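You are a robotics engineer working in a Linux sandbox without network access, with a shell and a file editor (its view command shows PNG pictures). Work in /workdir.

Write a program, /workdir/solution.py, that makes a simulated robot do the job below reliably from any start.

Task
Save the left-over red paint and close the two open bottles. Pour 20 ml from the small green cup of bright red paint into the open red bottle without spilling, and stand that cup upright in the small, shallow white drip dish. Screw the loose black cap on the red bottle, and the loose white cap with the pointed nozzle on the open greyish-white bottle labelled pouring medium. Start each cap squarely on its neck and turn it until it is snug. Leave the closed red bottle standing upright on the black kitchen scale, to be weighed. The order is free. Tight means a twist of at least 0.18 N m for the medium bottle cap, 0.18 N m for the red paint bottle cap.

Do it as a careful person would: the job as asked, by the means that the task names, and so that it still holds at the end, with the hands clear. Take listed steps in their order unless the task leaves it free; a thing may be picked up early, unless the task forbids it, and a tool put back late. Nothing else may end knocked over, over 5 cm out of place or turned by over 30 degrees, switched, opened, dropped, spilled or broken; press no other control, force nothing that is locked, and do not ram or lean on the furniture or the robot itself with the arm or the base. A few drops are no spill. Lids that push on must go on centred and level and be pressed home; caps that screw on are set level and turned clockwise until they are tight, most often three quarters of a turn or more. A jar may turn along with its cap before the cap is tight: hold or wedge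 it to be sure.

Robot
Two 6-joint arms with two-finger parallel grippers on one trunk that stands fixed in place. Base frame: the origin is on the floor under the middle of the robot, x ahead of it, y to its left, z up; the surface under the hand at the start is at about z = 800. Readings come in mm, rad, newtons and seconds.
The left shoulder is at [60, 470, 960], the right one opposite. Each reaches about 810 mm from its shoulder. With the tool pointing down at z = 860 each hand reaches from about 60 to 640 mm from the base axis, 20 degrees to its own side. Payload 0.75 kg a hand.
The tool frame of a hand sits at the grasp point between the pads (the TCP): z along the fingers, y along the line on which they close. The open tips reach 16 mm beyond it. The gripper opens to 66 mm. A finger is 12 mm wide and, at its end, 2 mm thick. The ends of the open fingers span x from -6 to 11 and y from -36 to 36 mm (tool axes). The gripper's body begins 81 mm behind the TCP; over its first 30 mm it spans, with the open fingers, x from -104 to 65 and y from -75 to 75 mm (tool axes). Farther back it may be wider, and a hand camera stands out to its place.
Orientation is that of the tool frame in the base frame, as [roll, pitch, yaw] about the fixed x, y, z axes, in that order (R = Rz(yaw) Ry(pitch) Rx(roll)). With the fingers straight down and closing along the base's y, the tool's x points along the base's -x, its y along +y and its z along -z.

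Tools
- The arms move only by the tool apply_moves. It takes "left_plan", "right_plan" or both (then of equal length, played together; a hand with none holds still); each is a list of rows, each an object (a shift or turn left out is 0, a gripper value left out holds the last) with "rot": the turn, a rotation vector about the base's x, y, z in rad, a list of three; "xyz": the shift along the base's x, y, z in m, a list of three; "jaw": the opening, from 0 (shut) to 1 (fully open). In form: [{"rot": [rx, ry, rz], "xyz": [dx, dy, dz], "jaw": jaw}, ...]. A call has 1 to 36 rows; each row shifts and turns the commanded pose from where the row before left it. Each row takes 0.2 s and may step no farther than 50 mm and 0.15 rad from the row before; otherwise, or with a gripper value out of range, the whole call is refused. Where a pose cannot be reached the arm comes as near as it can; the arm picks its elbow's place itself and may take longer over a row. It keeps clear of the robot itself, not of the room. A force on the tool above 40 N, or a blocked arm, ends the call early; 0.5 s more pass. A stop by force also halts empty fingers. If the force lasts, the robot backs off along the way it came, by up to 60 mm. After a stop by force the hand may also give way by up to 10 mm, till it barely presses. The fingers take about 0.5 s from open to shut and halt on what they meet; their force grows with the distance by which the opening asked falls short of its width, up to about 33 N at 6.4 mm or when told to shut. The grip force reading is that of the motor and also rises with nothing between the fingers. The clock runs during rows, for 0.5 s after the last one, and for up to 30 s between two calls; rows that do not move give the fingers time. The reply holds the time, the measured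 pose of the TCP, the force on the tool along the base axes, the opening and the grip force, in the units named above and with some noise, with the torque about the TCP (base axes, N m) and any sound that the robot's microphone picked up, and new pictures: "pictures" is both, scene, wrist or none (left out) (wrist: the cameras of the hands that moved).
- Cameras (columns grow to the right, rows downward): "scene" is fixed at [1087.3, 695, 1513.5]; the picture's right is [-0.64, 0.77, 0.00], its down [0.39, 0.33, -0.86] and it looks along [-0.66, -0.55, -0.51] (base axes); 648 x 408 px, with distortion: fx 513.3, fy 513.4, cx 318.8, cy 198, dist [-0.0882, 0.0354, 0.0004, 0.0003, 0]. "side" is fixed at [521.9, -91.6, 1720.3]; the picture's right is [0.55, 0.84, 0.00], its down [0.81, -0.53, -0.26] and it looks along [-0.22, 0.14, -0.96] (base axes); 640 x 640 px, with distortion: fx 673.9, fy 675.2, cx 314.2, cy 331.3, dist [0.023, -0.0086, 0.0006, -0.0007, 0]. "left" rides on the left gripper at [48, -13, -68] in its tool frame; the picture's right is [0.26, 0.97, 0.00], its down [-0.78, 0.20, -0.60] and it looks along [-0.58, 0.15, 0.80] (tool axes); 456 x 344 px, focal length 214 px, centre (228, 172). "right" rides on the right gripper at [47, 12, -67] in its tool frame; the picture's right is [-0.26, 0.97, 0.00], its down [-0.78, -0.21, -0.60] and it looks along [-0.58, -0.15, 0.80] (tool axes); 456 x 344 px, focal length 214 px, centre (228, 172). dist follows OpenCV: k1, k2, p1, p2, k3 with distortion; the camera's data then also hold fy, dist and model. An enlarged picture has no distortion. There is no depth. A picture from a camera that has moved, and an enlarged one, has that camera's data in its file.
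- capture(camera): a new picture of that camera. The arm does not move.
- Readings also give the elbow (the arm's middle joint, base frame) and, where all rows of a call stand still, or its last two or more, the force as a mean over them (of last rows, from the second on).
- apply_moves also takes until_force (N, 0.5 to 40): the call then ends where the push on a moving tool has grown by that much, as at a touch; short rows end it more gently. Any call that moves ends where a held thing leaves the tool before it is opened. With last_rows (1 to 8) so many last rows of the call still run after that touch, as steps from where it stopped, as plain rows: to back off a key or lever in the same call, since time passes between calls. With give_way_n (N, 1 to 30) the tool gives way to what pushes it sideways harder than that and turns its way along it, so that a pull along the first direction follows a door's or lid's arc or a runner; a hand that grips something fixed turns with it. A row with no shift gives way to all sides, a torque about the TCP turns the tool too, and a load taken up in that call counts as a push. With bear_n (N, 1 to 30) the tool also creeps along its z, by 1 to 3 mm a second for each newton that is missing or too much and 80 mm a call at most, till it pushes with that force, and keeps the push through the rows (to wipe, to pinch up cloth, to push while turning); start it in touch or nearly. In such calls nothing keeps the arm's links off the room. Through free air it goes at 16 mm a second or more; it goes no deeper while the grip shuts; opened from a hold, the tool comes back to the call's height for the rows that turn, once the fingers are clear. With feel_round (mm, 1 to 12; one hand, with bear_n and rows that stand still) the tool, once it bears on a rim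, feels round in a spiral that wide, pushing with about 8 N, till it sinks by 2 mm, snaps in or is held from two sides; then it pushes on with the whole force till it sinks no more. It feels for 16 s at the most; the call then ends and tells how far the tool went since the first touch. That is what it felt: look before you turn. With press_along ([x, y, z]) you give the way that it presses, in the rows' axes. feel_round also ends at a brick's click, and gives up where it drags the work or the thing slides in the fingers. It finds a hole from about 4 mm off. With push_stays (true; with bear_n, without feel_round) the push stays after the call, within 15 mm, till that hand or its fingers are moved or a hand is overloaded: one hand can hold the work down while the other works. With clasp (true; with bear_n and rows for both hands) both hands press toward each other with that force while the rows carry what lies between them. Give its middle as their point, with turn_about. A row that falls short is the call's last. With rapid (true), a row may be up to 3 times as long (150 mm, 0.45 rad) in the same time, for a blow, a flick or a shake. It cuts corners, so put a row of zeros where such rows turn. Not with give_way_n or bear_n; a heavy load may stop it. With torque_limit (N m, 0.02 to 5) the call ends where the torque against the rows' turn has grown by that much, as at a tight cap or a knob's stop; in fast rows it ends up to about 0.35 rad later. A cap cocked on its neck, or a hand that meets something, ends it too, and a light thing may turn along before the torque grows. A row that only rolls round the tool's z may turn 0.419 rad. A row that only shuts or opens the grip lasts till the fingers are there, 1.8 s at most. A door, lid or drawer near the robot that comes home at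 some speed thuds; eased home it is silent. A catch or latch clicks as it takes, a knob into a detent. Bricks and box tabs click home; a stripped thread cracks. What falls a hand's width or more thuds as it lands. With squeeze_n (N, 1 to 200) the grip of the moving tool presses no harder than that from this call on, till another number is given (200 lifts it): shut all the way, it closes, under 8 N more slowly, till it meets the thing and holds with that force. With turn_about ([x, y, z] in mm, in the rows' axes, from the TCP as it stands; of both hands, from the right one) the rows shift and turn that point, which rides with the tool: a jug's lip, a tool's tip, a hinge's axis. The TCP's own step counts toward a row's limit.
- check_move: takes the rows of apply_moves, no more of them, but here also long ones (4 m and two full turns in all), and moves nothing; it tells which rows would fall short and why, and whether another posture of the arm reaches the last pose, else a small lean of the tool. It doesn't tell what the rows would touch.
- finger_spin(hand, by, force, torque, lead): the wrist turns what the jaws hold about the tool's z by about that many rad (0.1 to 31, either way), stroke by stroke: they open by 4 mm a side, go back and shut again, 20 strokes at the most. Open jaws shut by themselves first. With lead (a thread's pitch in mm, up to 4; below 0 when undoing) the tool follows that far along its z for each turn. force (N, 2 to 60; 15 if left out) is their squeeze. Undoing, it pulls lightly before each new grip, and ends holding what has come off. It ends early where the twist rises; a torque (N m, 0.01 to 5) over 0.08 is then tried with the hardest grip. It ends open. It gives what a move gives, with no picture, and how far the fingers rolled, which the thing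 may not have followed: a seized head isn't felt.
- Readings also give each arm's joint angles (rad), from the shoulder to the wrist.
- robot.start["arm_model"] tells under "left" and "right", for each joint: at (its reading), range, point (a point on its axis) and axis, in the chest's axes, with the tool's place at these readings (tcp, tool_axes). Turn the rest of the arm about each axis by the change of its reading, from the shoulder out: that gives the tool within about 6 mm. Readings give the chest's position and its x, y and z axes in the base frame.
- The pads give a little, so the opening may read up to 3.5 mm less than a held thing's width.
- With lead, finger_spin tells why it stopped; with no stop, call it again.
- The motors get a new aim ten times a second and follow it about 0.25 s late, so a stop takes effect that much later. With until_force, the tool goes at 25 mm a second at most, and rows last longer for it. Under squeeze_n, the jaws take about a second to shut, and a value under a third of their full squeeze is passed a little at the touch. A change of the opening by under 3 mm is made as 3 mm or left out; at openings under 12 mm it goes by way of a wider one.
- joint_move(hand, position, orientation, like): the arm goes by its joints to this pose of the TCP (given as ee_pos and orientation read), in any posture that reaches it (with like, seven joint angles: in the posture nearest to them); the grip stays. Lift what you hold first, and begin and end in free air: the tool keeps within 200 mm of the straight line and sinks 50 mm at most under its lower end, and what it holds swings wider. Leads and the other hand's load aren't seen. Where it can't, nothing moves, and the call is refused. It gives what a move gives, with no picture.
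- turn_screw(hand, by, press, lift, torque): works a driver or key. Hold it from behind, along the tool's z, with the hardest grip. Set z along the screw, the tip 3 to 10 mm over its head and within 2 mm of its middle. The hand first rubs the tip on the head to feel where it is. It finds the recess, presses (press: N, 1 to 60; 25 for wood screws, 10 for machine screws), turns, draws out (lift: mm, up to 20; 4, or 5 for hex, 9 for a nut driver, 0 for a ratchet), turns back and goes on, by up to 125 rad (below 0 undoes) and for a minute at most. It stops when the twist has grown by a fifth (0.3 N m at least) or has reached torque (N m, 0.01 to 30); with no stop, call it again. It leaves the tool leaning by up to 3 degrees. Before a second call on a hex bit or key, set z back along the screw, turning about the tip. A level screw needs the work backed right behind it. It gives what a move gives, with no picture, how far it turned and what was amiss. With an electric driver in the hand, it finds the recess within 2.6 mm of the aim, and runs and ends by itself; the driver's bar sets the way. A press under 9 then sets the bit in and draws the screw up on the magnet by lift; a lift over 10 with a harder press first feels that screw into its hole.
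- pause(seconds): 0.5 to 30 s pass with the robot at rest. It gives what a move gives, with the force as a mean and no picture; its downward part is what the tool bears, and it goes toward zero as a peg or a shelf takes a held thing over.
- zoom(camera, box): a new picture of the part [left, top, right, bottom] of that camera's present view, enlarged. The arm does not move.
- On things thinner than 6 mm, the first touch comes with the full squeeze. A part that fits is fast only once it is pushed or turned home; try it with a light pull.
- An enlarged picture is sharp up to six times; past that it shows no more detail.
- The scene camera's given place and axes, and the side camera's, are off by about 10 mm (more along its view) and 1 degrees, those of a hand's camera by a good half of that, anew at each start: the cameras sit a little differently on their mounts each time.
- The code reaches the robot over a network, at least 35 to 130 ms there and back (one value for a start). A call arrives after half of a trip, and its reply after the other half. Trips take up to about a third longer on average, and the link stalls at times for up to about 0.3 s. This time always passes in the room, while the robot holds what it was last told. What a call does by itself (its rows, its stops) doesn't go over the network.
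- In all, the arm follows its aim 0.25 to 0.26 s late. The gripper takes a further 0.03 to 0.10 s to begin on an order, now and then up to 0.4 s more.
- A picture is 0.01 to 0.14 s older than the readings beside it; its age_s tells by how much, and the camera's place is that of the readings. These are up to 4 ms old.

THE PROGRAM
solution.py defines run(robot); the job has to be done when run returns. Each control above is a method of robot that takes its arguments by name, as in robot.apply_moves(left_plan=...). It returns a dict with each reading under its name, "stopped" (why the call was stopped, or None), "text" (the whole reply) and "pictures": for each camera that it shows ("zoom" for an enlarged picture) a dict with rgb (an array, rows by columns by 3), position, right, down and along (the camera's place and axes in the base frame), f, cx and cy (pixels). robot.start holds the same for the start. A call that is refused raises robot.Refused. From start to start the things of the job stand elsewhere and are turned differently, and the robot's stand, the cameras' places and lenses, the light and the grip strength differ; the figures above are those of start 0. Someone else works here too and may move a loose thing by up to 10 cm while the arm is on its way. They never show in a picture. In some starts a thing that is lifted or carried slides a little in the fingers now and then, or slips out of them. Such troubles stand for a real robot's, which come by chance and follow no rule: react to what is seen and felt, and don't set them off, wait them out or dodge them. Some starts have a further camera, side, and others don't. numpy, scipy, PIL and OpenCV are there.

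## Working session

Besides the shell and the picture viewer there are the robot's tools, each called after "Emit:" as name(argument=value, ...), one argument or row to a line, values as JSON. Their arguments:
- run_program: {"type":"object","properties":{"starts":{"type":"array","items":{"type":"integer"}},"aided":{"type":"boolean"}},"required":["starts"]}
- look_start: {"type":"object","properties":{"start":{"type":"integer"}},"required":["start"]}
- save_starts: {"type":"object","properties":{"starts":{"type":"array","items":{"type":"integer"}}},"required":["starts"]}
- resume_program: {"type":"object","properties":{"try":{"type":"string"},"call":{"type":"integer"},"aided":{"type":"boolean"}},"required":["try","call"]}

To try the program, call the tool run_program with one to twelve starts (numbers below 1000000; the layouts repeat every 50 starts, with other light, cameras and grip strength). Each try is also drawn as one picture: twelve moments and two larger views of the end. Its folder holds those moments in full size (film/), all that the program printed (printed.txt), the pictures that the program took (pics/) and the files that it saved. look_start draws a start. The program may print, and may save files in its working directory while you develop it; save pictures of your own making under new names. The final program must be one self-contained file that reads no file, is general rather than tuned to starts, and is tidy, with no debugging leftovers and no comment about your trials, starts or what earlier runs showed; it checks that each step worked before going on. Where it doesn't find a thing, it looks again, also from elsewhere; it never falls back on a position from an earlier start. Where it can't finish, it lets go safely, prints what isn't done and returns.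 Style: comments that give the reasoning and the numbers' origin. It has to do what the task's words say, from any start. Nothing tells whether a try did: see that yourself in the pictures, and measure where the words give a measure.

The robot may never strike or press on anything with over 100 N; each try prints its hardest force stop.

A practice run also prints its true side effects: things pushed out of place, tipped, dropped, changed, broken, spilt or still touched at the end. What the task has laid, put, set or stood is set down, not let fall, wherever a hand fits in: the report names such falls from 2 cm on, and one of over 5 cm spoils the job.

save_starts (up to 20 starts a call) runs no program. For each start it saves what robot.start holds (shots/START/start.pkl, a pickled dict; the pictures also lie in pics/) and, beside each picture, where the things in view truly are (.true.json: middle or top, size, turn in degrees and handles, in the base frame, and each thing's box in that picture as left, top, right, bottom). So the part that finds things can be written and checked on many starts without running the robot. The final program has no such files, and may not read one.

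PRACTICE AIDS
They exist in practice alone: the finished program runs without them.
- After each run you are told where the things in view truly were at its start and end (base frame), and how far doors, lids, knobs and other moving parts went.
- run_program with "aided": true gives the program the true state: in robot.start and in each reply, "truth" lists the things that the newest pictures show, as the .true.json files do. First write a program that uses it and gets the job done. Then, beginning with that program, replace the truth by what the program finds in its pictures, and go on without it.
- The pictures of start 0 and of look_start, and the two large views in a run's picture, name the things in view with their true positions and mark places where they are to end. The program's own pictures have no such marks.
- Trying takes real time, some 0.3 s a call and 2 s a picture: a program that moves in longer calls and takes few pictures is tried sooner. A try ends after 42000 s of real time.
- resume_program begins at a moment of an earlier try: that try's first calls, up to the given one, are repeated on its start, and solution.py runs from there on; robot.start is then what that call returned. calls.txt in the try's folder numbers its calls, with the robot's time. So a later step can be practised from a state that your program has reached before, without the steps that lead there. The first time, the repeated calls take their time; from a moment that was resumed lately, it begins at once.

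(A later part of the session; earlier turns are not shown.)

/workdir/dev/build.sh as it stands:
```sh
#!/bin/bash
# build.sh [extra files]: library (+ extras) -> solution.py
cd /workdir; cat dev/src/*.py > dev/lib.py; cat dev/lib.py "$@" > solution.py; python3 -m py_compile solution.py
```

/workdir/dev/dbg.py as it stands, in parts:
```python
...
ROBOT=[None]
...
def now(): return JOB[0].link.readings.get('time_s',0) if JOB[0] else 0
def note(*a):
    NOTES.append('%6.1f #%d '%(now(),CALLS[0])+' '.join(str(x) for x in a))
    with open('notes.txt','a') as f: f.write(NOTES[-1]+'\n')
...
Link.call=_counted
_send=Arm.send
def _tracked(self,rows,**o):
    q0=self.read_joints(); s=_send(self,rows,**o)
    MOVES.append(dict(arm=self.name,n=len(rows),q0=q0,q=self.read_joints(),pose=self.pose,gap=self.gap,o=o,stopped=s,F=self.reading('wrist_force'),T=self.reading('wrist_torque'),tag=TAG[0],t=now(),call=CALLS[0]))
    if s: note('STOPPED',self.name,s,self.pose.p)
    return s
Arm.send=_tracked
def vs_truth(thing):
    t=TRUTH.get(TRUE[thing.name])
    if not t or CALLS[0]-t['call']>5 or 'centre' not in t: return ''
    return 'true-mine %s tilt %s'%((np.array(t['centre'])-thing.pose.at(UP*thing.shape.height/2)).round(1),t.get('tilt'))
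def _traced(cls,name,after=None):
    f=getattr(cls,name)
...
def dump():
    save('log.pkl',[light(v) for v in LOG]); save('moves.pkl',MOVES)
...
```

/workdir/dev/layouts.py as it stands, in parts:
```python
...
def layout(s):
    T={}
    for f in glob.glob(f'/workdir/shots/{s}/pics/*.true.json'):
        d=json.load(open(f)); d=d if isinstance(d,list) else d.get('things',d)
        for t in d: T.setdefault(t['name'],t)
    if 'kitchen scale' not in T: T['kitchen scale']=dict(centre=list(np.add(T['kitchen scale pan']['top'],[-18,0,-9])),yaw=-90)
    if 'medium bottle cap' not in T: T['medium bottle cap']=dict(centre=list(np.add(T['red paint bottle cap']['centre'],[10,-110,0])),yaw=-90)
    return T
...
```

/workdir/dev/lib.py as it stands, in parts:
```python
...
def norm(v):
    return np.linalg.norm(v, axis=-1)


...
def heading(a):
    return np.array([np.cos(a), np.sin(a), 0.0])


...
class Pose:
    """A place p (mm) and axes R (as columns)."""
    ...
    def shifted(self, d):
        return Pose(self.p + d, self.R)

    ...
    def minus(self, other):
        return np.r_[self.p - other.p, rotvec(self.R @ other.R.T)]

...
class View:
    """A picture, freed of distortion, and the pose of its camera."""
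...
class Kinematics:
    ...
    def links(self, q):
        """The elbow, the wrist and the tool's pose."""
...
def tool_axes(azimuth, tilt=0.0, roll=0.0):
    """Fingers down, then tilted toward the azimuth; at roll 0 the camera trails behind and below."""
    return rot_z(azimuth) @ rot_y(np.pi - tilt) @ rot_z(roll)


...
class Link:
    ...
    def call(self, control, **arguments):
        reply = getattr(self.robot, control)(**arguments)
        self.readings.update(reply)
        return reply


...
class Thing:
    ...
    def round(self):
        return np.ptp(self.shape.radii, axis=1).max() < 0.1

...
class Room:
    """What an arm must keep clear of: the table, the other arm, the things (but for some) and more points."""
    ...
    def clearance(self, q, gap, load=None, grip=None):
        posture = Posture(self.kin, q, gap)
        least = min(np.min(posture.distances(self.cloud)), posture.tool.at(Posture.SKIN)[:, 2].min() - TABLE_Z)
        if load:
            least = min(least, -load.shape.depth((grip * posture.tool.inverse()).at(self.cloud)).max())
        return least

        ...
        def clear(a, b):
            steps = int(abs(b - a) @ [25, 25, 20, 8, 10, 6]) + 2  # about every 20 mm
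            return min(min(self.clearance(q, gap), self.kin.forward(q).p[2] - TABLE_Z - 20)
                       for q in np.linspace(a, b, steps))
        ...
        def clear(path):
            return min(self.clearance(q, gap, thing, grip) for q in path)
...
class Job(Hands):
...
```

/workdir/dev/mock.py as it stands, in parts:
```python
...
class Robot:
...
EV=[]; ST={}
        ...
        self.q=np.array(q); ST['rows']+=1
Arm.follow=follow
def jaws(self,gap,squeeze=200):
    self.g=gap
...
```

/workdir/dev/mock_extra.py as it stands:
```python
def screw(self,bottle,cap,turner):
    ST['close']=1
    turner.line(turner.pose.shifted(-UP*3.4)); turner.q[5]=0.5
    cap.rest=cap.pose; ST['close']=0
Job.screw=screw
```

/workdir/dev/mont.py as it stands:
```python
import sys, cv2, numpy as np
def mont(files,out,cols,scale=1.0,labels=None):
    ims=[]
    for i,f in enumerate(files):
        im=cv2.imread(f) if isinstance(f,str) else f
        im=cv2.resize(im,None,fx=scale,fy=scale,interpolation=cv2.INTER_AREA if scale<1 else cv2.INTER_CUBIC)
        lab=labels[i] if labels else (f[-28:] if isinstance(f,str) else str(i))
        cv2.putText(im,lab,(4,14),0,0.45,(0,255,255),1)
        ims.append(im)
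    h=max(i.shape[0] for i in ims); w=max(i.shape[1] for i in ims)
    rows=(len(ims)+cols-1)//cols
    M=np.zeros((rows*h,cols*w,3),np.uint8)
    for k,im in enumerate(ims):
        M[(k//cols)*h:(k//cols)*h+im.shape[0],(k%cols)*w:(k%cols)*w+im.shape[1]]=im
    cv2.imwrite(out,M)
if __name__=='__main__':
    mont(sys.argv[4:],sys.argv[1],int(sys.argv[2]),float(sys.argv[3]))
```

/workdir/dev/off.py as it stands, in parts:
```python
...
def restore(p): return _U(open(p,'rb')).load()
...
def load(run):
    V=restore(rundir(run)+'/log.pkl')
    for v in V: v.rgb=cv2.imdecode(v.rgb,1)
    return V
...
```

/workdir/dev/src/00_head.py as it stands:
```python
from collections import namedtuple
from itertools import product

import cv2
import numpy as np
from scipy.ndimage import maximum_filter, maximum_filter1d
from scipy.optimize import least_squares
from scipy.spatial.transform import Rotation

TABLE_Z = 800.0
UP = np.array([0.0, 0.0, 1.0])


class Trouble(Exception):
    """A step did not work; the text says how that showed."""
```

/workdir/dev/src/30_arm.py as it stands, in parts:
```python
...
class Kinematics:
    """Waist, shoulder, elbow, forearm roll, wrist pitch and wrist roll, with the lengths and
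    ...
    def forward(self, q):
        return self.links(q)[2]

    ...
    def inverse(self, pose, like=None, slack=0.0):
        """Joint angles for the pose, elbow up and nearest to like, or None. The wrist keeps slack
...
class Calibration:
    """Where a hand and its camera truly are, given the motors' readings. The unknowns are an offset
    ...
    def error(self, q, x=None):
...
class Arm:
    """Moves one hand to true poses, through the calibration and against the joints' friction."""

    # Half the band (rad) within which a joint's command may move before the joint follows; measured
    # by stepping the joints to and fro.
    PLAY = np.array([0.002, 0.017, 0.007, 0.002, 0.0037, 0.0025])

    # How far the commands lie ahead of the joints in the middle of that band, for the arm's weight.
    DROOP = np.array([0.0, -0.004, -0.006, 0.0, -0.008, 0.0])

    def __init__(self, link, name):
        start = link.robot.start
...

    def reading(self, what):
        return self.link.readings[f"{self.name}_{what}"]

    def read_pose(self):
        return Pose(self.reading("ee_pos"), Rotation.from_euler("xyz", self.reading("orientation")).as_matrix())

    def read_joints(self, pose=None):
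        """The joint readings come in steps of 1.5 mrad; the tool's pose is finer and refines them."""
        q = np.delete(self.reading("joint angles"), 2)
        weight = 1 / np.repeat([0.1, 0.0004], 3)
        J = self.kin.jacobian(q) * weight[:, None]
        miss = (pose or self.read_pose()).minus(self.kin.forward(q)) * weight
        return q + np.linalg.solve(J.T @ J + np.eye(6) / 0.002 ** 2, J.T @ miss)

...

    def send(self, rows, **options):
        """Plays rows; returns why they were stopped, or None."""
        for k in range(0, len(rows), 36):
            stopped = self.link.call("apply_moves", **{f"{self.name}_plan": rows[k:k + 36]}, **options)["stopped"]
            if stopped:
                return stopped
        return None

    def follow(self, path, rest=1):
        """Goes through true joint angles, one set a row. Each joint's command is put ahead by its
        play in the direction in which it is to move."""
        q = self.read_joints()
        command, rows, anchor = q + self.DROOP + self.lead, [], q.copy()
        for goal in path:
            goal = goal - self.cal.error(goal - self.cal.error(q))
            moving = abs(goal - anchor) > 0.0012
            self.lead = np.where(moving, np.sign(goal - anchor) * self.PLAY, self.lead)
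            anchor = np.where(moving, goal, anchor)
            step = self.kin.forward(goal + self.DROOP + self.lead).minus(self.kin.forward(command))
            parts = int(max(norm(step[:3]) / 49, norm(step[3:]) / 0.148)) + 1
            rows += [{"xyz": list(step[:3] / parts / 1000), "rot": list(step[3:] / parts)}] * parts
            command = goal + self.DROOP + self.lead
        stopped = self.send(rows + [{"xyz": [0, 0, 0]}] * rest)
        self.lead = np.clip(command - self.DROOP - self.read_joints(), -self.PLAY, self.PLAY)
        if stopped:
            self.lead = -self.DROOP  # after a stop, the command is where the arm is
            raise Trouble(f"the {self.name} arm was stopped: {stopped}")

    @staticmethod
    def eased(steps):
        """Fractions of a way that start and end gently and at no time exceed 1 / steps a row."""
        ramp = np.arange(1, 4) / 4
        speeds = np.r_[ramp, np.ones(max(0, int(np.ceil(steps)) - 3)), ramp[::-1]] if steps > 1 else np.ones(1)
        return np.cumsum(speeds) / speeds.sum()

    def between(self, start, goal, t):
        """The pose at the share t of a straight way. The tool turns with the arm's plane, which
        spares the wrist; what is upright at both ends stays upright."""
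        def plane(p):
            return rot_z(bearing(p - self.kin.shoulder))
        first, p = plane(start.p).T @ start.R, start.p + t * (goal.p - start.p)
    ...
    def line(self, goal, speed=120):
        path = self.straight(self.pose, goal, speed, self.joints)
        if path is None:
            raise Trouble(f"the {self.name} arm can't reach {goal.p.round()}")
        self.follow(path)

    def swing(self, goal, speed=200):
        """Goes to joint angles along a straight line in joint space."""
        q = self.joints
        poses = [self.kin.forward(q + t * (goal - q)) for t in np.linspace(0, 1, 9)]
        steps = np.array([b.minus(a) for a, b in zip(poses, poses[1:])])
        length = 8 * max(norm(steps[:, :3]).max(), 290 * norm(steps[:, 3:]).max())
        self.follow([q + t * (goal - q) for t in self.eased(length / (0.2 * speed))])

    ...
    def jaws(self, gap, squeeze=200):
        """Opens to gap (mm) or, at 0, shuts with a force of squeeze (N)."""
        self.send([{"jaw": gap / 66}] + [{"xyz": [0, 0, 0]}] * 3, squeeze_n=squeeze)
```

View /workdir/dev/m1.png

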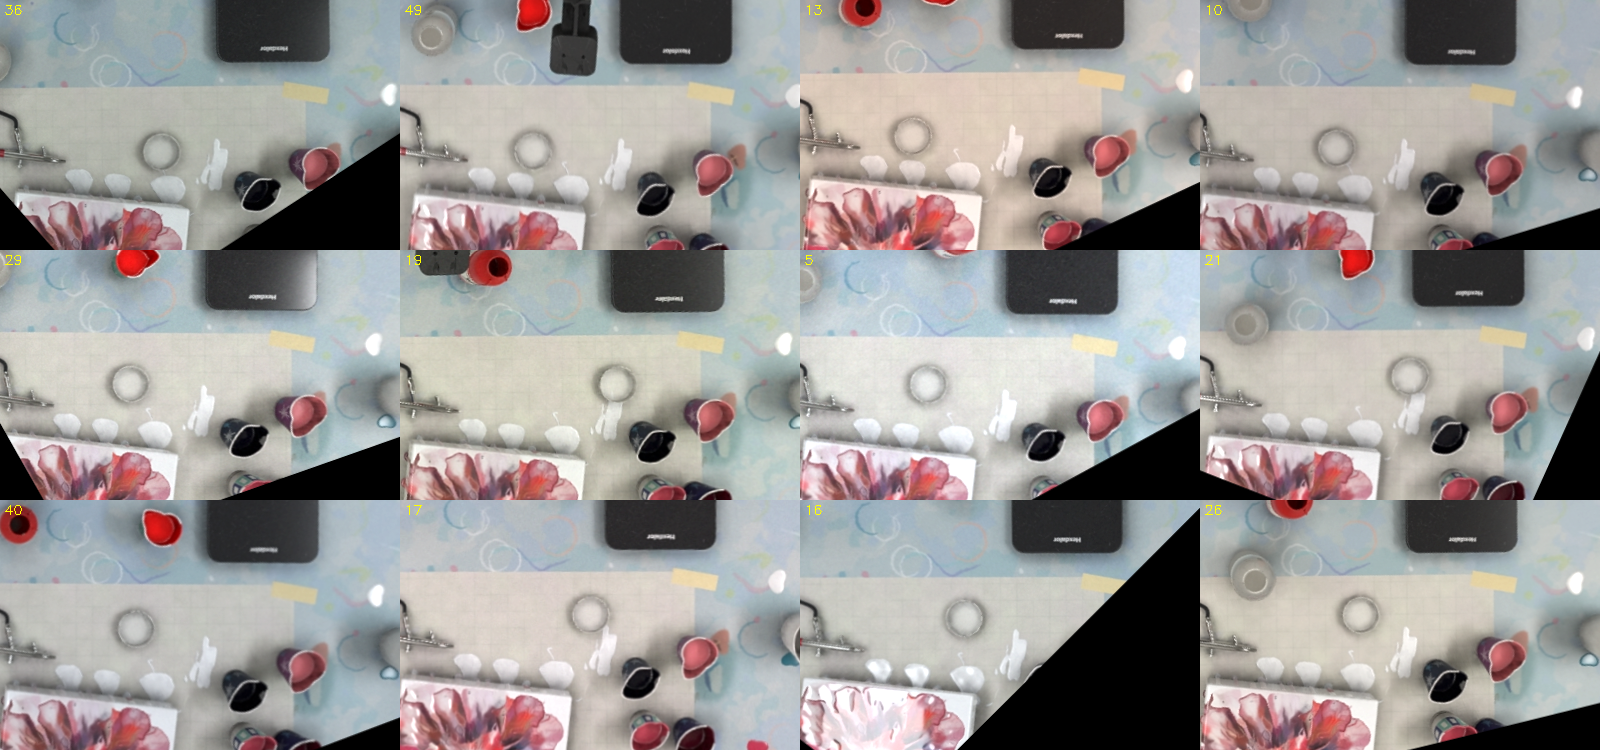

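```bash
cd /workdir; python3 - <<'EOF'
p='dev/src/30_arm.py'; s=open(p).read()
a=s.index("    # Half the band (rad) within which"); b=s.index("    def reading(self, what):")
s=s[:a]+'''    # How far (rad) each joint trails its command after a move, as measured by stepping the joints to
    # and fro: the weight's share, and friction's, whose sign is that of the move.
    DROOP = np.array([0.0, -0.004, -0.006, 0.0, -0.008, 0.0])
    PLAY = np.array([0.002, 0.017, 0.007, 0.002, 0.0037, 0.0025])

    def __init__(self, link, name):
        start = link.robot.start
        self.link, self.name = link, name
        self.kin = Kinematics(start, name)
        self.cal = Calibration(self.kin, self.read_pose().inverse() * View(start["pictures"][name]).pose)
        self.command = self.read_joints()  # the joint angles of the commanded pose
        self.lags = self.DROOP + np.outer([-1, 1], self.PLAY)  # after a move down, and up, a joint's range
        self.load = None  # the thing in the fingers

'''+s[b:]
a=s.index("    def send(self, rows, **options):"); b=s.index("    @staticmethod\n    def eased")
s=s[:a]+'''    def send(self, rows, **options):
        for k in range(0, len(rows), 36):
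            stopped = self.link.call("apply_moves", **{f"{self.name}_plan": rows[k:k + 36]}, **options)["stopped"]
            if stopped:
                self.command = self.read_joints()  # a stop leaves the command where the arm is
                raise Trouble(f"the {self.name} arm was {stopped}")

    def reset(self, q):
        """Goes to joint angles by an absolute pose. Rows are only steps, so from here on the
        commanded pose is known."""
        pose = self.kin.forward(q)
        self.link.call("joint_move", hand=self.name, position=list(pose.p), like=list(np.insert(q, 2, 0)),
                       orientation=list(Rotation.from_matrix(pose.R).as_euler("xyz")))
        self.command = q

    def play(self, commands, rest=1):
        """Commands joint angles, one set a row, or several rows where the step is too long for one."""
        rows = []
        for command in commands:
            for parts in count(1):
                poses = [self.kin.forward(q) for q in np.linspace(self.command, command, parts + 1)]
                steps = np.array([b.minus(a) for a, b in zip(poses, poses[1:])])
                if norm(steps[:, :3]).max() < 49 and norm(steps[:, 3:]).max() < 0.148 and (
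                        abs(command - self.command).max() < parts):
                    break
            rows += [{"xyz": list(step[:3] / 1000), "rot": list(step[3:])} for step in steps]
            self.command = command
        self.send(rows + [{"xyz": [0, 0, 0]}] * rest)

    def follow(self, path, rest=1):
        """Goes through true joint angles. Each joint's command is put ahead by the lag that it last
        had in that direction. The lags are bounded, and with them the push on what is in the way."""
        anchor = q = self.read_joints()
        way, lead, commands = np.full(6, -1), self.command - q, []
        for goal in path:
            goal = goal - self.cal.error(goal - self.cal.error(q))
            moving = abs(goal - anchor) > 0.0012
            way, anchor = np.where(moving, goal > anchor, way), np.where(moving, goal, anchor)
            lead = np.where(moving, self.lags[way, range(6)], lead)
            commands.append(goal + lead)
        self.play(commands, rest)
        for joint, lag in enumerate(self.command - self.read_joints()):
            if way[joint] >= 0:
                self.lags[way[joint], joint] = np.clip(lag, -0.06, 0.06)
        self.way = way

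'''+s[b:]
s=s.replace('''        self.send([{"jaw": gap / 66}]''','''        self.send([{"jaw": float(gap) / 66}]''')
open(p,'w').write(s)
p='dev/src/00_head.py'; s=open(p).read()
s=s.replace("from itertools import product","from itertools import count, product").replace("from scipy.spatial","from scipy.sparse.csgraph import dijkstra\nfrom scipy.spatial")
open(p,'w').write(s)

p='dev/dbg.py'; s=open(p).read()
a=s.index("_send=Arm.send"); b=s.index("def vs_truth")
s=s[:a]+'''_send=Arm.send
def _tracked(self,rows,**o):
    q0=self.read_joints(); s=None
    try: _send(self,rows,**o)
    except Trouble as e: s=str(e); note('STOPPED',s,self.pose.p); raise
    finally: MOVES.append(dict(arm=self.name,n=len(rows),q0=q0,q=self.read_joints(),cmd=self.command,lags=self.lags.copy(),pose=self.pose,gap=self.gap,o=o,stopped=s,F=self.reading('wrist_force'),T=self.reading('wrist_torque'),tag=TAG[0],t=now(),call=CALLS[0]))
Arm.send=_tracked
_follow=Arm.follow
def _f(self,*a,**k):
    _follow(self,*a,**k); MOVES[-1]['way']=getattr(self,'way',None)
Arm.follow=_f
'''+s[b:]
open(p,'w').write(s)
EOF
cat > dev/e10.py <<'EOF'
def run(robot):
    ROBOT[0]=robot; job=Job(robot); JOB[0]=job; rng=np.random.default_rng(1)
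    try:
        for arm in job.arms.values():
            arm.reset(arm.kin.inverse(Pose(arm.kin.shoulder + [240, 0, 170], tool_axes(0))))
            print(arm.name,((arm.command-arm.read_joints())*1000).round())
            for k in range(14):
                q=None
                while q is None:
                    a=rng.uniform(-.8,.1)*arm.kin.side; p=arm.kin.shoulder*[1,1,0]+heading(a)*rng.uniform(300,540)+UP*rng.uniform(1010,1080)
                    q=arm.kin.inverse(Pose(p,tool_axes(a,rng.uniform(-.2,.6),rng.uniform(-1.5,1.5))),slack=20)
                arm.swing(q)
                for j in range(3):
                    g=arm.pose.shifted(rng.uniform(-1,1,3)*(15,15,15)); arm.line(g,40)
            arm.swing(arm.kin.inverse(Pose(arm.kin.shoulder + [240, 0, 170], tool_axes(0))))
    finally: dump()
EOF
dev/build.sh dev/dbg.py dev/e10.py
```

```text
(no output)
```

Emit:
run_program(
  starts=[0,1,2],
)

```text
start 0: the program ran to its end; ended at 269 s after 116 calls; force stops 0; side effects: none; picture: runs/025_start0/film.png
truly, at the start (base frame, mm): red paint cup middle [486.0, 87.0, 827.0], turned -118.0 degrees; red paint bottle middle [259.0, -27.0, 874.0], turned -72.0 degrees; shallow drip dish middle [571.0, 161.0, 806.0], turned 22.0 degrees; pouring medium bottle middle [490.0, -57.0, 880.0], turned 80.0 degrees; kitchen scale pan top [398.0, 250.0, 818.0], turned -90.0 degrees; kitchen scale tare button middle [294.0, 195.0, 819.0], slid to -0.0 (shut 0.0, open 2.0); red paint bottle cap middle [360.0, -140.0, 808.0], turned -90.0 degrees; kitchen scale middle [380.0, 250.0, 809.0], turned -90.0 degrees; medium bottle cap middle [370.0, -250.0, 823.0], turned -90.0 degrees
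truly, at the end (base frame, mm): red paint cup middle [486.0, 87.0, 827.0], turned -118.0 degrees; red paint bottle middle [259.0, -27.0, 874.0], turned -72.0 degrees; shallow drip dish middle [571.0, 161.0, 806.0], turned 22.0 degrees; pouring medium bottle middle [490.0, -57.0, 880.0], turned 80.0 degrees; kitchen scale pan top [398.0, 250.0, 818.0], turned -90.0 degrees; turntable middle [400.0, 680.0, 866.0], turned to -0.0 degrees (shut 0.0, open 360.0); small empty cup middle [300.0, -660.0, 827.0], turned -90.0 degrees; medium bottle cap middle [370.0, -250.0, 823.0], turned -90.0 degrees; turntable base middle [400.0, 680.0, 826.0], turned -90.0 degrees; kitchen scale middle [380.0, 250.0, 809.0], turned -90.0 degrees; kitchen scale tare button middle [294.0, 195.0, 819.0], slid to -0.0 (shut 0.0, open 2.0); empty pouring cup middle [620.0, 470.0, 842.0], turned -90.0 degrees
truly, parts that move: kitchen scale tare button slides from 0 (shut) to 2 (open) mm: -0 at the start, -0 to -0 on the way, -0 at the end; turntable turns from 0 (shut) to 360 (open) degrees: -0 at the start, -0 to -0 on the way, -0 at the end; airbrush trigger slides from 0 (shut) to 4 (open) mm: -0 at the start, -0 to -0 on the way, -0 at the end
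left [ -3. -23.   2.  -3.  -6.  -6.]
right [ -4. -24.   2.   0.  -6.  -5.]

start 1: the program ran to its end; ended at 261 s after 116 calls; force stops 0; side effects: none; picture: runs/025_start1/film.png
truly, at the start (base frame, mm): red paint cup middle [462.0, -8.0, 827.0], turned -8.0 degrees; red paint bottle middle [363.0, -15.0, 874.0], turned -23.0 degrees; shallow drip dish middle [566.0, -16.0, 806.0], turned -69.0 degrees; pouring medium bottle middle [529.0, -163.0, 880.0], turned -101.0 degrees; kitchen scale pan top [448.0, 200.0, 818.0], turned -90.0 degrees; turntable middle [450.0, 630.0, 866.0], turned to -0.0 degrees (shut 0.0, open 360.0); red paint bottle cap middle [410.0, -190.0, 808.0], turned -90.0 degrees; turntable base middle [450.0, 630.0, 826.0], turned -90.0 degrees; medium bottle cap middle [420.0, -300.0, 823.0], turned -90.0 degrees; kitchen scale tare button middle [344.0, 145.0, 819.0], slid to -0.0 (shut 0.0, open 2.0)
truly, at the end (base frame, mm): red paint cup middle [462.0, -8.0, 827.0], turned -8.0 degrees; red paint bottle middle [363.0, -15.0, 874.0], turned -23.0 degrees; shallow drip dish middle [566.0, -16.0, 806.0], turned -69.0 degrees; pouring medium bottle middle [529.0, -163.0, 880.0], turned -101.0 degrees; kitchen scale pan top [448.0, 200.0, 818.0], turned -90.0 degrees; turntable middle [450.0, 630.0, 866.0], turned to -0.0 degrees (shut 0.0, open 360.0); medium bottle cap middle [420.0, -300.0, 823.0], turned -90.0 degrees; turntable base middle [450.0, 630.0, 826.0], turned -90.0 degrees; small empty cup middle [350.0, -710.0, 827.0], turned -90.0 degrees; red paint bottle cap middle [410.0, -190.0, 808.0], turned -90.0 degrees; kitchen scale middle [430.0, 200.0, 809.0], turned -90.0 degrees
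truly, parts that move: turntable turns from 0 (shut) to 360 (open) degrees: -0 at the start, -0 to -0 on the way, -0 at the end; kitchen scale tare button slides from 0 (shut) to 2 (open) mm: -0 at the start, -0 to -0 on the way, -0 at the end; airbrush trigger slides from 0 (shut) to 4 (open) mm: -0 at the start, -0 to -0 on the way, -0 at the end
left [ -2. -27.   8.   1.  -7.  -5.]
right [ -8. -24.   3.   3.  -5.  -8.]

start 2: the program ran to its end; ended at 267 s after 116 calls; force stops 0; side effects: none; picture: runs/025_start2/film.png
truly, at the start (base frame, mm): red paint cup middle [351.0, 92.0, 827.0], turned 44.0 degrees; red paint bottle middle [411.0, -13.0, 874.0], turned 131.0 degrees; shallow drip dish middle [530.0, 106.0, 806.0], turned 158.0 degrees; pouring medium bottle middle [496.0, -243.0, 880.0], turned 177.0 degrees; kitchen scale pan top [398.0, 250.0, 818.0], turned -90.0 degrees; kitchen scale tare button middle [294.0, 195.0, 819.0], slid to -0.0 (shut 0.0, open 2.0); red paint bottle cap middle [360.0, -140.0, 808.0], turned -90.0 degrees; medium bottle cap middle [370.0, -250.0, 823.0], turned -90.0 degrees; kitchen scale middle [380.0, 250.0, 809.0], turned -90.0 degrees
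truly, at the end (base frame, mm): red paint cup middle [351.0, 92.0, 827.0], turned 44.0 degrees; red paint bottle middle [411.0, -13.0, 874.0], turned 131.0 degrees; shallow drip dish middle [530.0, 106.0, 806.0], turned 158.0 degrees; pouring medium bottle middle [496.0, -243.0, 880.0], turned 177.0 degrees; kitchen scale pan top [398.0, 250.0, 818.0], turned -90.0 degrees; turntable middle [400.0, 680.0, 866.0], turned to -0.0 degrees (shut 0.0, open 360.0); small empty cup middle [300.0, -660.0, 827.0], turned -90.0 degrees; medium bottle cap middle [370.0, -250.0, 823.0], turned -90.0 degrees; turntable base middle [400.0, 680.0, 826.0], turned -90.0 degrees; kitchen scale middle [380.0, 250.0, 809.0], turned -90.0 degrees; kitchen scale tare button middle [294.0, 195.0, 819.0], slid to -0.0 (shut 0.0, open 2.0); empty pouring cup middle [620.0, 470.0, 842.0], turned -90.0 degrees
truly, parts that move: kitchen scale tare button slides from 0 (shut) to 2 (open) mm: -0 at the start, -0 to -0 on the way, -0 at the end; turntable turns from 0 (shut) to 360 (open) degrees: -0 at the start, -0 to -0 on the way, -0 at the end; airbrush trigger slides from 0 (shut) to 4 (open) mm: -0 at the start, -0 to -0 on the way, -0 at the end; pressure knob turns from 0 (shut) to 240 (open) degrees: 120 at the start, 120 to 120 on the way, 120 at the end
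left [ -4. -22.   2.   0.  -3.   1.]
right [ -6. -21.  -0.   0.  -0.  -7.]
```

```bash
cd /workdir; cat > dev/lag.py <<'EOF'
from off import *
for run in sorted(glob.glob('/workdir/runs/'+sys.argv[1]+'*')):
  M=restore(run+'/moves.pkl')
  for arm in ('left','right'):
    ms=[m for m in M if m['arm']==arm and m.get('way') is not None]
    out=[]
    for j in range(6):
        for w in (0,1):
            l=np.array([(m['cmd']-m['q'])[j] for m in ms if m['way'][j]==w and abs(m['q']-m['q0'])[j]>0.003])*1000
            out.append('%4.0f~%-2.0f'%(l.mean(),l.std()))
        out.append('|')
    print(run[-7:],arm[0],' '.join(out))
if len(sys.argv)>2:
  j=int(sys.argv[2])
  for m in ms[:60]: print(m['n'],m['way'][j],'%6.0f %6.0f'%((m['q']-m['q0'])[j]*1000,(m['cmd']-m['q'])[j]*1000),m['q'][[1,2]].round(2),m['pose'].p.round(),'r %.0f'%norm(m['pose'].p[:2]-[60,-470]))
EOF
python3 dev/lag.py 025 1
```

```text
_start0 l   -3~2     3~2  |  -34~7    -4~3  |  -14~4    -0~4  |   -2~2    -0~2  |   -5~5     4~3  |   -2~4     4~3  |
_start0 r   -5~3    -1~2  |  -29~5     3~2  |  -17~4    -2~3  |   -1~2     2~3  |   -5~3     3~4  |   -6~4     1~3  |
_start1 l   -2~1     3~1  |  -36~6    -2~3  |  -17~5     0~4  |   -2~2    -0~1  |   -4~4     5~4  |   -2~3     5~3  |
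_start1 r   -4~3     0~2  |  -30~5    -0~2  |  -13~3     1~3  |    1~2     2~4  |   -6~3     2~3  |   -7~4     1~4  |
_start2 l   -3~2     2~2  |  -35~6    -3~3  |  -14~5     2~4  |   -3~3     1~3  |   -6~4     2~4  |   -3~3     3~4  |
_start2 r   -6~3     1~3  |  -30~6    -2~2  |  -16~3    -2~3  |    1~2     2~3  |   -2~3     4~3  |   -7~4     0~3  |
12 1    485      1 [0.14 1.52] [ 503. -257. 1046.] r 491
7 0      1    -24 [0.14 1.49] [ 506. -263. 1053.] r 492
7 0    -28    -39 [0.11 1.5 ] [ 501. -276. 1059.] r 482
7 1     20     -5 [0.13 1.48] [ 502. -267. 1058.] r 487
10 0   -525    -20 [-0.39  2.11] [ 358. -392. 1029.] r 308
7 0    -14    -20 [-0.41  2.16] [ 347. -376. 1018.] r 302
7 0    -13    -22 [-0.42  2.15] [ 348. -389. 1025.] r 299
7 0    -29    -17 [-0.45  2.21] [ 341. -399. 1012.] r 289
11 1    299     -2 [-0.15  1.79] [ 338. -263. 1048.] r 347
7 1     50      0 [-0.1   1.72] [ 352. -256. 1052.] r 362
7 1     63     -7 [-0.04  1.7 ] [ 364. -242. 1039.] r 380
7 0    -17    -33 [-0.05  1.77] [ 355. -244. 1021.] r 372
20 1     43     -0 [-0.01  1.69] [ 408. -377. 1029.] r 360
7 1     27     -2 [0.02 1.65] [ 415. -372. 1032.] r 368
7 0    -48    -33 [-0.03  1.68] [ 401. -374. 1039.] r 354
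7 0    -34    -30 [-0.07  1.77] [ 389. -379. 1025.] r 341
18 0    -66    -30 [-0.13  1.8 ] [ 324. -236. 1038.] r 353
7 0    -47    -30 [-0.18  1.82] [ 319. -248. 1049.] r 341
7 0    -60    -31 [-0.24  1.83] [ 307. -261. 1063.] r 324
7 1      7      1 [-0.23  1.86] [ 313. -267. 1051.] r 325
20 1    218     -2 [-0.01  1.56] [ 403. -304. 1069.] r 381
7 1     45     -4 [0.03 1.55] [ 417. -300. 1057.] r 396
7 0    -34    -31 [-0.    1.63] [ 405. -300. 1044.] r 384
7 1     21     -4 [0.02 1.65] [ 409. -296. 1031.] r 390
21 1    197      1 [0.22 1.28] [ 546. -436. 1074.] r 488
7 0    -31    -41 [0.18 1.38] [ 536. -450. 1058.] r 476
7 1     59     -5 [0.24 1.25] [ 551. -446. 1071.] r 492
7 0    -22    -37 [0.22 1.33] [ 546. -438. 1057.] r 487
13 0   -358    -36 [-0.14  1.77] [ 354. -248. 1052.] r 368
7 0    -11    -28 [-0.15  1.74] [ 351. -245. 1067.] r 368
7 1     18     -3 [-0.13  1.76] [ 349. -237. 1053.] r 371
2 0     -6    -28 [-0.13  1.76] [ 345. -235. 1056.] r 369
7 1     49     -5 [-0.09  1.64] [ 392. -253. 1079.] r 397
7 0    -50    -38 [-0.14  1.73] [ 382. -265. 1070.] r 381
7 -1    -11    -28 [-0.15  1.79] [ 368. -251. 1056.] r 378
7 0    -45    -30 [-0.19  1.81] [ 364. -266. 1063.] r 366
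7 1     47     -0 [-0.14  1.87] [ 289. -251. 1019.] r 317
7 1     14     -3 [-0.13  1.88] [ 299. -259. 1011.] r 319
7 1     46     -3 [-0.09  1.88] [ 309. -253.  999.] r 331
7 1     48     -1 [-0.04  1.85] [ 318. -243.  990.] r 343
9 0   -122    -29 [-0.16  1.88] [ 396. -387. 1023.] r 346
7 1      5     -2 [-0.15  1.9 ] [ 396. -386. 1017.] r 346
7 1     16     -3 [-0.14  1.84] [ 404. -394. 1030.] r 353
7 1      1     -2 [-0.14  1.87] [ 405. -399. 1020.] r 352
16 1    107     -1 [-0.03  1.64] [ 424. -330. 1053.] r 390
7 1     17     -2 [-0.01  1.59] [ 435. -345. 1062.] r 396
7 1     44     -3 [0.03 1.52] [ 445. -334. 1067.] r 409
7 0    -28    -36 [0.   1.57] [ 436. -335. 1063.] r 399
13 1    130     -4 [0.13 1.41] [ 442. -382. 1058.] r 392
7 1      0     -2 [0.13 1.45] [ 442. -384. 1045.] r 392
7 1     52     -2 [0.19 1.35] [ 455. -378. 1054.] r 406
7 0     -0    -37 [0.19 1.32] [ 451. -365. 1063.] r 405
12 0   -307    -27 [-0.12  1.75] [ 406. -498. 1048.] r 347
7 0    -23    -25 [-0.14  1.78] [ 398. -510. 1047.] r 340
7 1     11      1 [-0.13  1.72] [ 402. -513. 1061.] r 344
7 0     -1    -30 [-0.13  1.69] [ 399. -521. 1071.] r 343
8 0   -244    -21 [-0.38  1.71] [ 300. -470. 1132.] r 240
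```

```bash
cd /workdir; cat > dev/t4.py <<'EOF'
from off import *
st=pickle.load(open('shots/0/start.pkl','rb'))
for run in sorted(glob.glob('/workdir/runs/025*')):
  M=restore(run+'/moves.pkl')
  for arm in ('left','right'):
    k=Kinematics(st,arm); ms=[m for m in M if m['arm']==arm and m.get('way') is not None]; out=[]
    for j in (1,2):
        mm=[m for m in ms if m['way'][j]==0 and abs(m['q']-m['q0'])[j]>0.003]
        l=np.array([(m['cmd']-m['q'])[j] for m in mm])*1000
        o=lambda m:(k.shoulder,k.links(m['q'])[0])[j-1]
        for f in (lambda m:norm((k.links(m['q'])[1]-o(m))[:2]),lambda m:norm((k.links(m['q'])[2].p-o(m))[:2])):
            x=np.array([f(m) for m in mm]); c=np.polyfit(x,l,1); out.append('%.3f x%+.0f ~%.1f (prop %.3f ~%.1f)'%(c[0],c[1],(l-np.polyval(c,x)).std(),l.sum()/x.sum(),(l-x*l.sum()/x.sum()).std()))
    print(' | '.join(out))
EOF
python3 dev/t4.py
```

```text
-0.097 x+2 ~2.8 (prop -0.093 ~2.8) | -0.086 x+2 ~3.3 (prop -0.081 ~3.3) | -0.390 x+102 ~3.7 (prop -0.047 ~3.9) | -0.019 x-8 ~3.9 (prop -0.042 ~4.0)
-0.066 x-8 ~3.4 (prop -0.092 ~3.7) | -0.055 x-9 ~3.7 (prop -0.080 ~4.0) | 0.048 x-32 ~4.2 (prop -0.058 ~4.2) | -0.013 x-13 ~4.2 (prop -0.052 ~4.3)
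-0.090 x-3 ~2.4 (prop -0.099 ~2.4) | -0.080 x-3 ~2.8 (prop -0.086 ~2.9) | -0.104 x+15 ~5.5 (prop -0.055 ~5.5) | 0.003 x-18 ~5.5 (prop -0.049 ~6.0)
-0.075 x-6 ~3.2 (prop -0.093 ~3.3) | -0.065 x-6 ~3.5 (prop -0.082 ~3.7) | 0.146 x-57 ~2.6 (prop -0.044 ~2.6) | 0.013 x-18 ~2.6 (prop -0.039 ~3.0)
-0.086 x-3 ~2.9 (prop -0.095 ~2.9) | -0.066 x-7 ~4.2 (prop -0.083 ~4.4) | 0.116 x-49 ~5.0 (prop -0.048 ~5.1) | -0.019 x-8 ~5.0 (prop -0.042 ~5.1)
-0.102 x+2 ~2.9 (prop -0.095 ~2.9) | -0.093 x+4 ~3.2 (prop -0.083 ~3.3) | -0.330 x+82 ~3.0 (prop -0.054 ~3.1) | 0.006 x-18 ~3.1 (prop -0.049 ~3.5)
```

```bash
cd /workdir; python3 - <<'EOF'
p='dev/src/30_arm.py'; s=open(p).read()
a=s.index("    # How far (rad) each joint trails"); b=s.index("    def __init__(self, link, name):")
s=s[:a]+'''    # How far (rad) each joint's command ends up ahead of the joint, after a move down and after a move
    # up its range; measured by stepping the joints to and fro. See also lifting_lag.
    LAGS = np.array([[-3, 0, 0, -1, -5, -4], [2, -2, 0, 1, 4, 3]]) / 1000

'''+s[b:]
s=s.replace("self.lags = self.DROOP + np.outer([-1, 1], self.PLAY)  # after a move down, and up, a joint's range","self.lags = self.LAGS.copy()")
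a=s.index("    def follow(self, path, rest=1):"); b=s.index("    @staticmethod\n    def eased")
s=s[:a]+'''    def lifting_lag(self, q):
        """Where the shoulder or the elbow lifts the arm, it trails in proportion to the weight's lever."""
        elbow, wrist, _ = self.kin.links(q)
        return np.array([0, -9.4e-5 * norm((wrist - self.kin.shoulder)[:2]), -5e-5 * norm((wrist - elbow)[:2]), 0, 0, 0])

    def follow(self, path, rest=1):
        """Goes through true joint angles. Each joint's command is put ahead by the lag that it last
        had in that direction. The lags are bounded, and with them the push on what is in the way."""
        anchor = q = self.read_joints()
        way, lead, commands = np.full(6, -1), self.command - q, []
        for goal in path:
            goal = goal - self.cal.error(goal - self.cal.error(q))
            moving = abs(goal - anchor) > 0.0012
            way, anchor = np.where(moving, goal > anchor, way), np.where(moving, goal, anchor)
            lead = np.where(moving, self.lags[way, range(6)] + (way == 0) * self.lifting_lag(goal), lead)
            commands.append(goal + lead)
        self.play(commands, rest)
        q = self.read_joints()
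        lags = np.clip(self.command - q - (way == 0) * self.lifting_lag(q), -0.025, 0.025)
        self.lags[way[way >= 0], way >= 0] = lags[way >= 0]

'''+s[b:]
open(p,'w').write(s)
p='dev/dbg.py'; s=open(p).read()
a=s.index("_follow=Arm.follow"); b=s.index("def vs_truth")
s=s[:a]+s[b:]
open(p,'w').write(s)
p='dev/mock.py'; s=open(p).read()
s=s.replace("Arm.follow=follow","Arm.follow=follow\nArm.reset=lambda self,q: follow(self,[q])")
open(p,'w').write(s)
EOF
dev/build.sh
cat > dev/t5.py <<'EOF'
from mock import *
_c=Room.carry
def c(self,thing,grip,start,goal,like,gap):
    r=_c(self,thing,grip,start,goal,like,gap)
    if r is None:
        qg=self.kin.inverse(goal,like); top=max(start.p[2],goal.p[2])
        print(thing.name,'start',start.p.round(),like.round(2),'goal',goal.p.round(),qg,'over',self.kin.inverse(goal.shifted(UP*(top-goal.p[2])),like) is not None,'clear',self.clearance(like,gap,thing,grip),qg is not None and self.clearance(qg,gap,thing,grip))
        raise KeyboardInterrupt
    return r
Room.carry=c
for s in (7,11,12,26,29,35,5,6,16):
    EV.clear(); ST.clear(); ST.update(T=layout(s%50),least=(99,),rows=0,rng=None)
    try: lib.run(Robot(s))
    except KeyboardInterrupt: pass
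EOF
python3 dev/t5.py
```

```text
cup start [381.  47. 859.] [ 1.09  0.22  2.22  1.12 -0.35 -0.84] goal [414. 282. 985.] [ 0.11  0.3   1.68  0.84  1.55 -2.08] over True clear 35.64963794661525 28.629365018973914
cup start [259.  62. 859.] [ 0.77  0.09  2.41 -1.42 -0.58  0.84] goal [319. 279. 985.] [ 0.89 -0.48  2.55 -1.07  0.48  1.37] over True clear 35.88212293849347 28.629365018974013
cup start [339. 201. 985.] [ 0.77  0.12  1.67 -0.    1.35  1.46] goal [546. 188. 860.] [ 0.53  0.86  0.88 -0.    1.4   1.57] over False clear 28.020727494938136 15.500000000000341
cup start [412. 328. 987.] [ 0.23  0.07  1.76  0.31  1.31 -1.6 ] goal [583.  99. 861.] [ 0.61  0.99  0.66  0.03  1.2  -0.1 ] over False clear 28.020727494938193 15.500000000000227
cup start [467. 325. 987.] [ 0.34  0.08  1.75  0.    1.01 -0.01] goal [602. 154. 861.] [ 0.55  0.9   0.82 -0.06  1.12  0.22] over False clear 28.629365018974084 15.500000000000227
cup start [284. -64. 858.] [ 1.17  0.95  0.6  -0.    1.58  1.02] goal [457. 151. 985.] [ 0.68  0.56  1.01 -0.    1.57  2.62] over True clear 107.14992305068944 28.173868606431355
white cap start [ 370. -250.  845.] [ 0.62  0.29  1.94 -0.    0.91  2.09] goal [ 446. -153. 1000.] [ 0.69  0.51  1.03 -0.    1.6  -2.75] over True clear 27.79596659341942 20.0
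cup start [368.  85. 859.] [ 1.1   0.13  2.35  1.11 -0.4  -0.77] goal [435. 382. 985.] [-0.17  0.22  1.8   0.87  1.48 -2.07] over True clear 75.02307368988355 28.173868606431448
black cap start [360. -90. 845.] [ 0.9   0.58  1.44 -0.    1.11  2.44] goal [304.  21. 989.] [ 1.11  0.79  0.58 -0.    1.77 -2.75] over True clear 26.97660351943895 20.000000000000114
```

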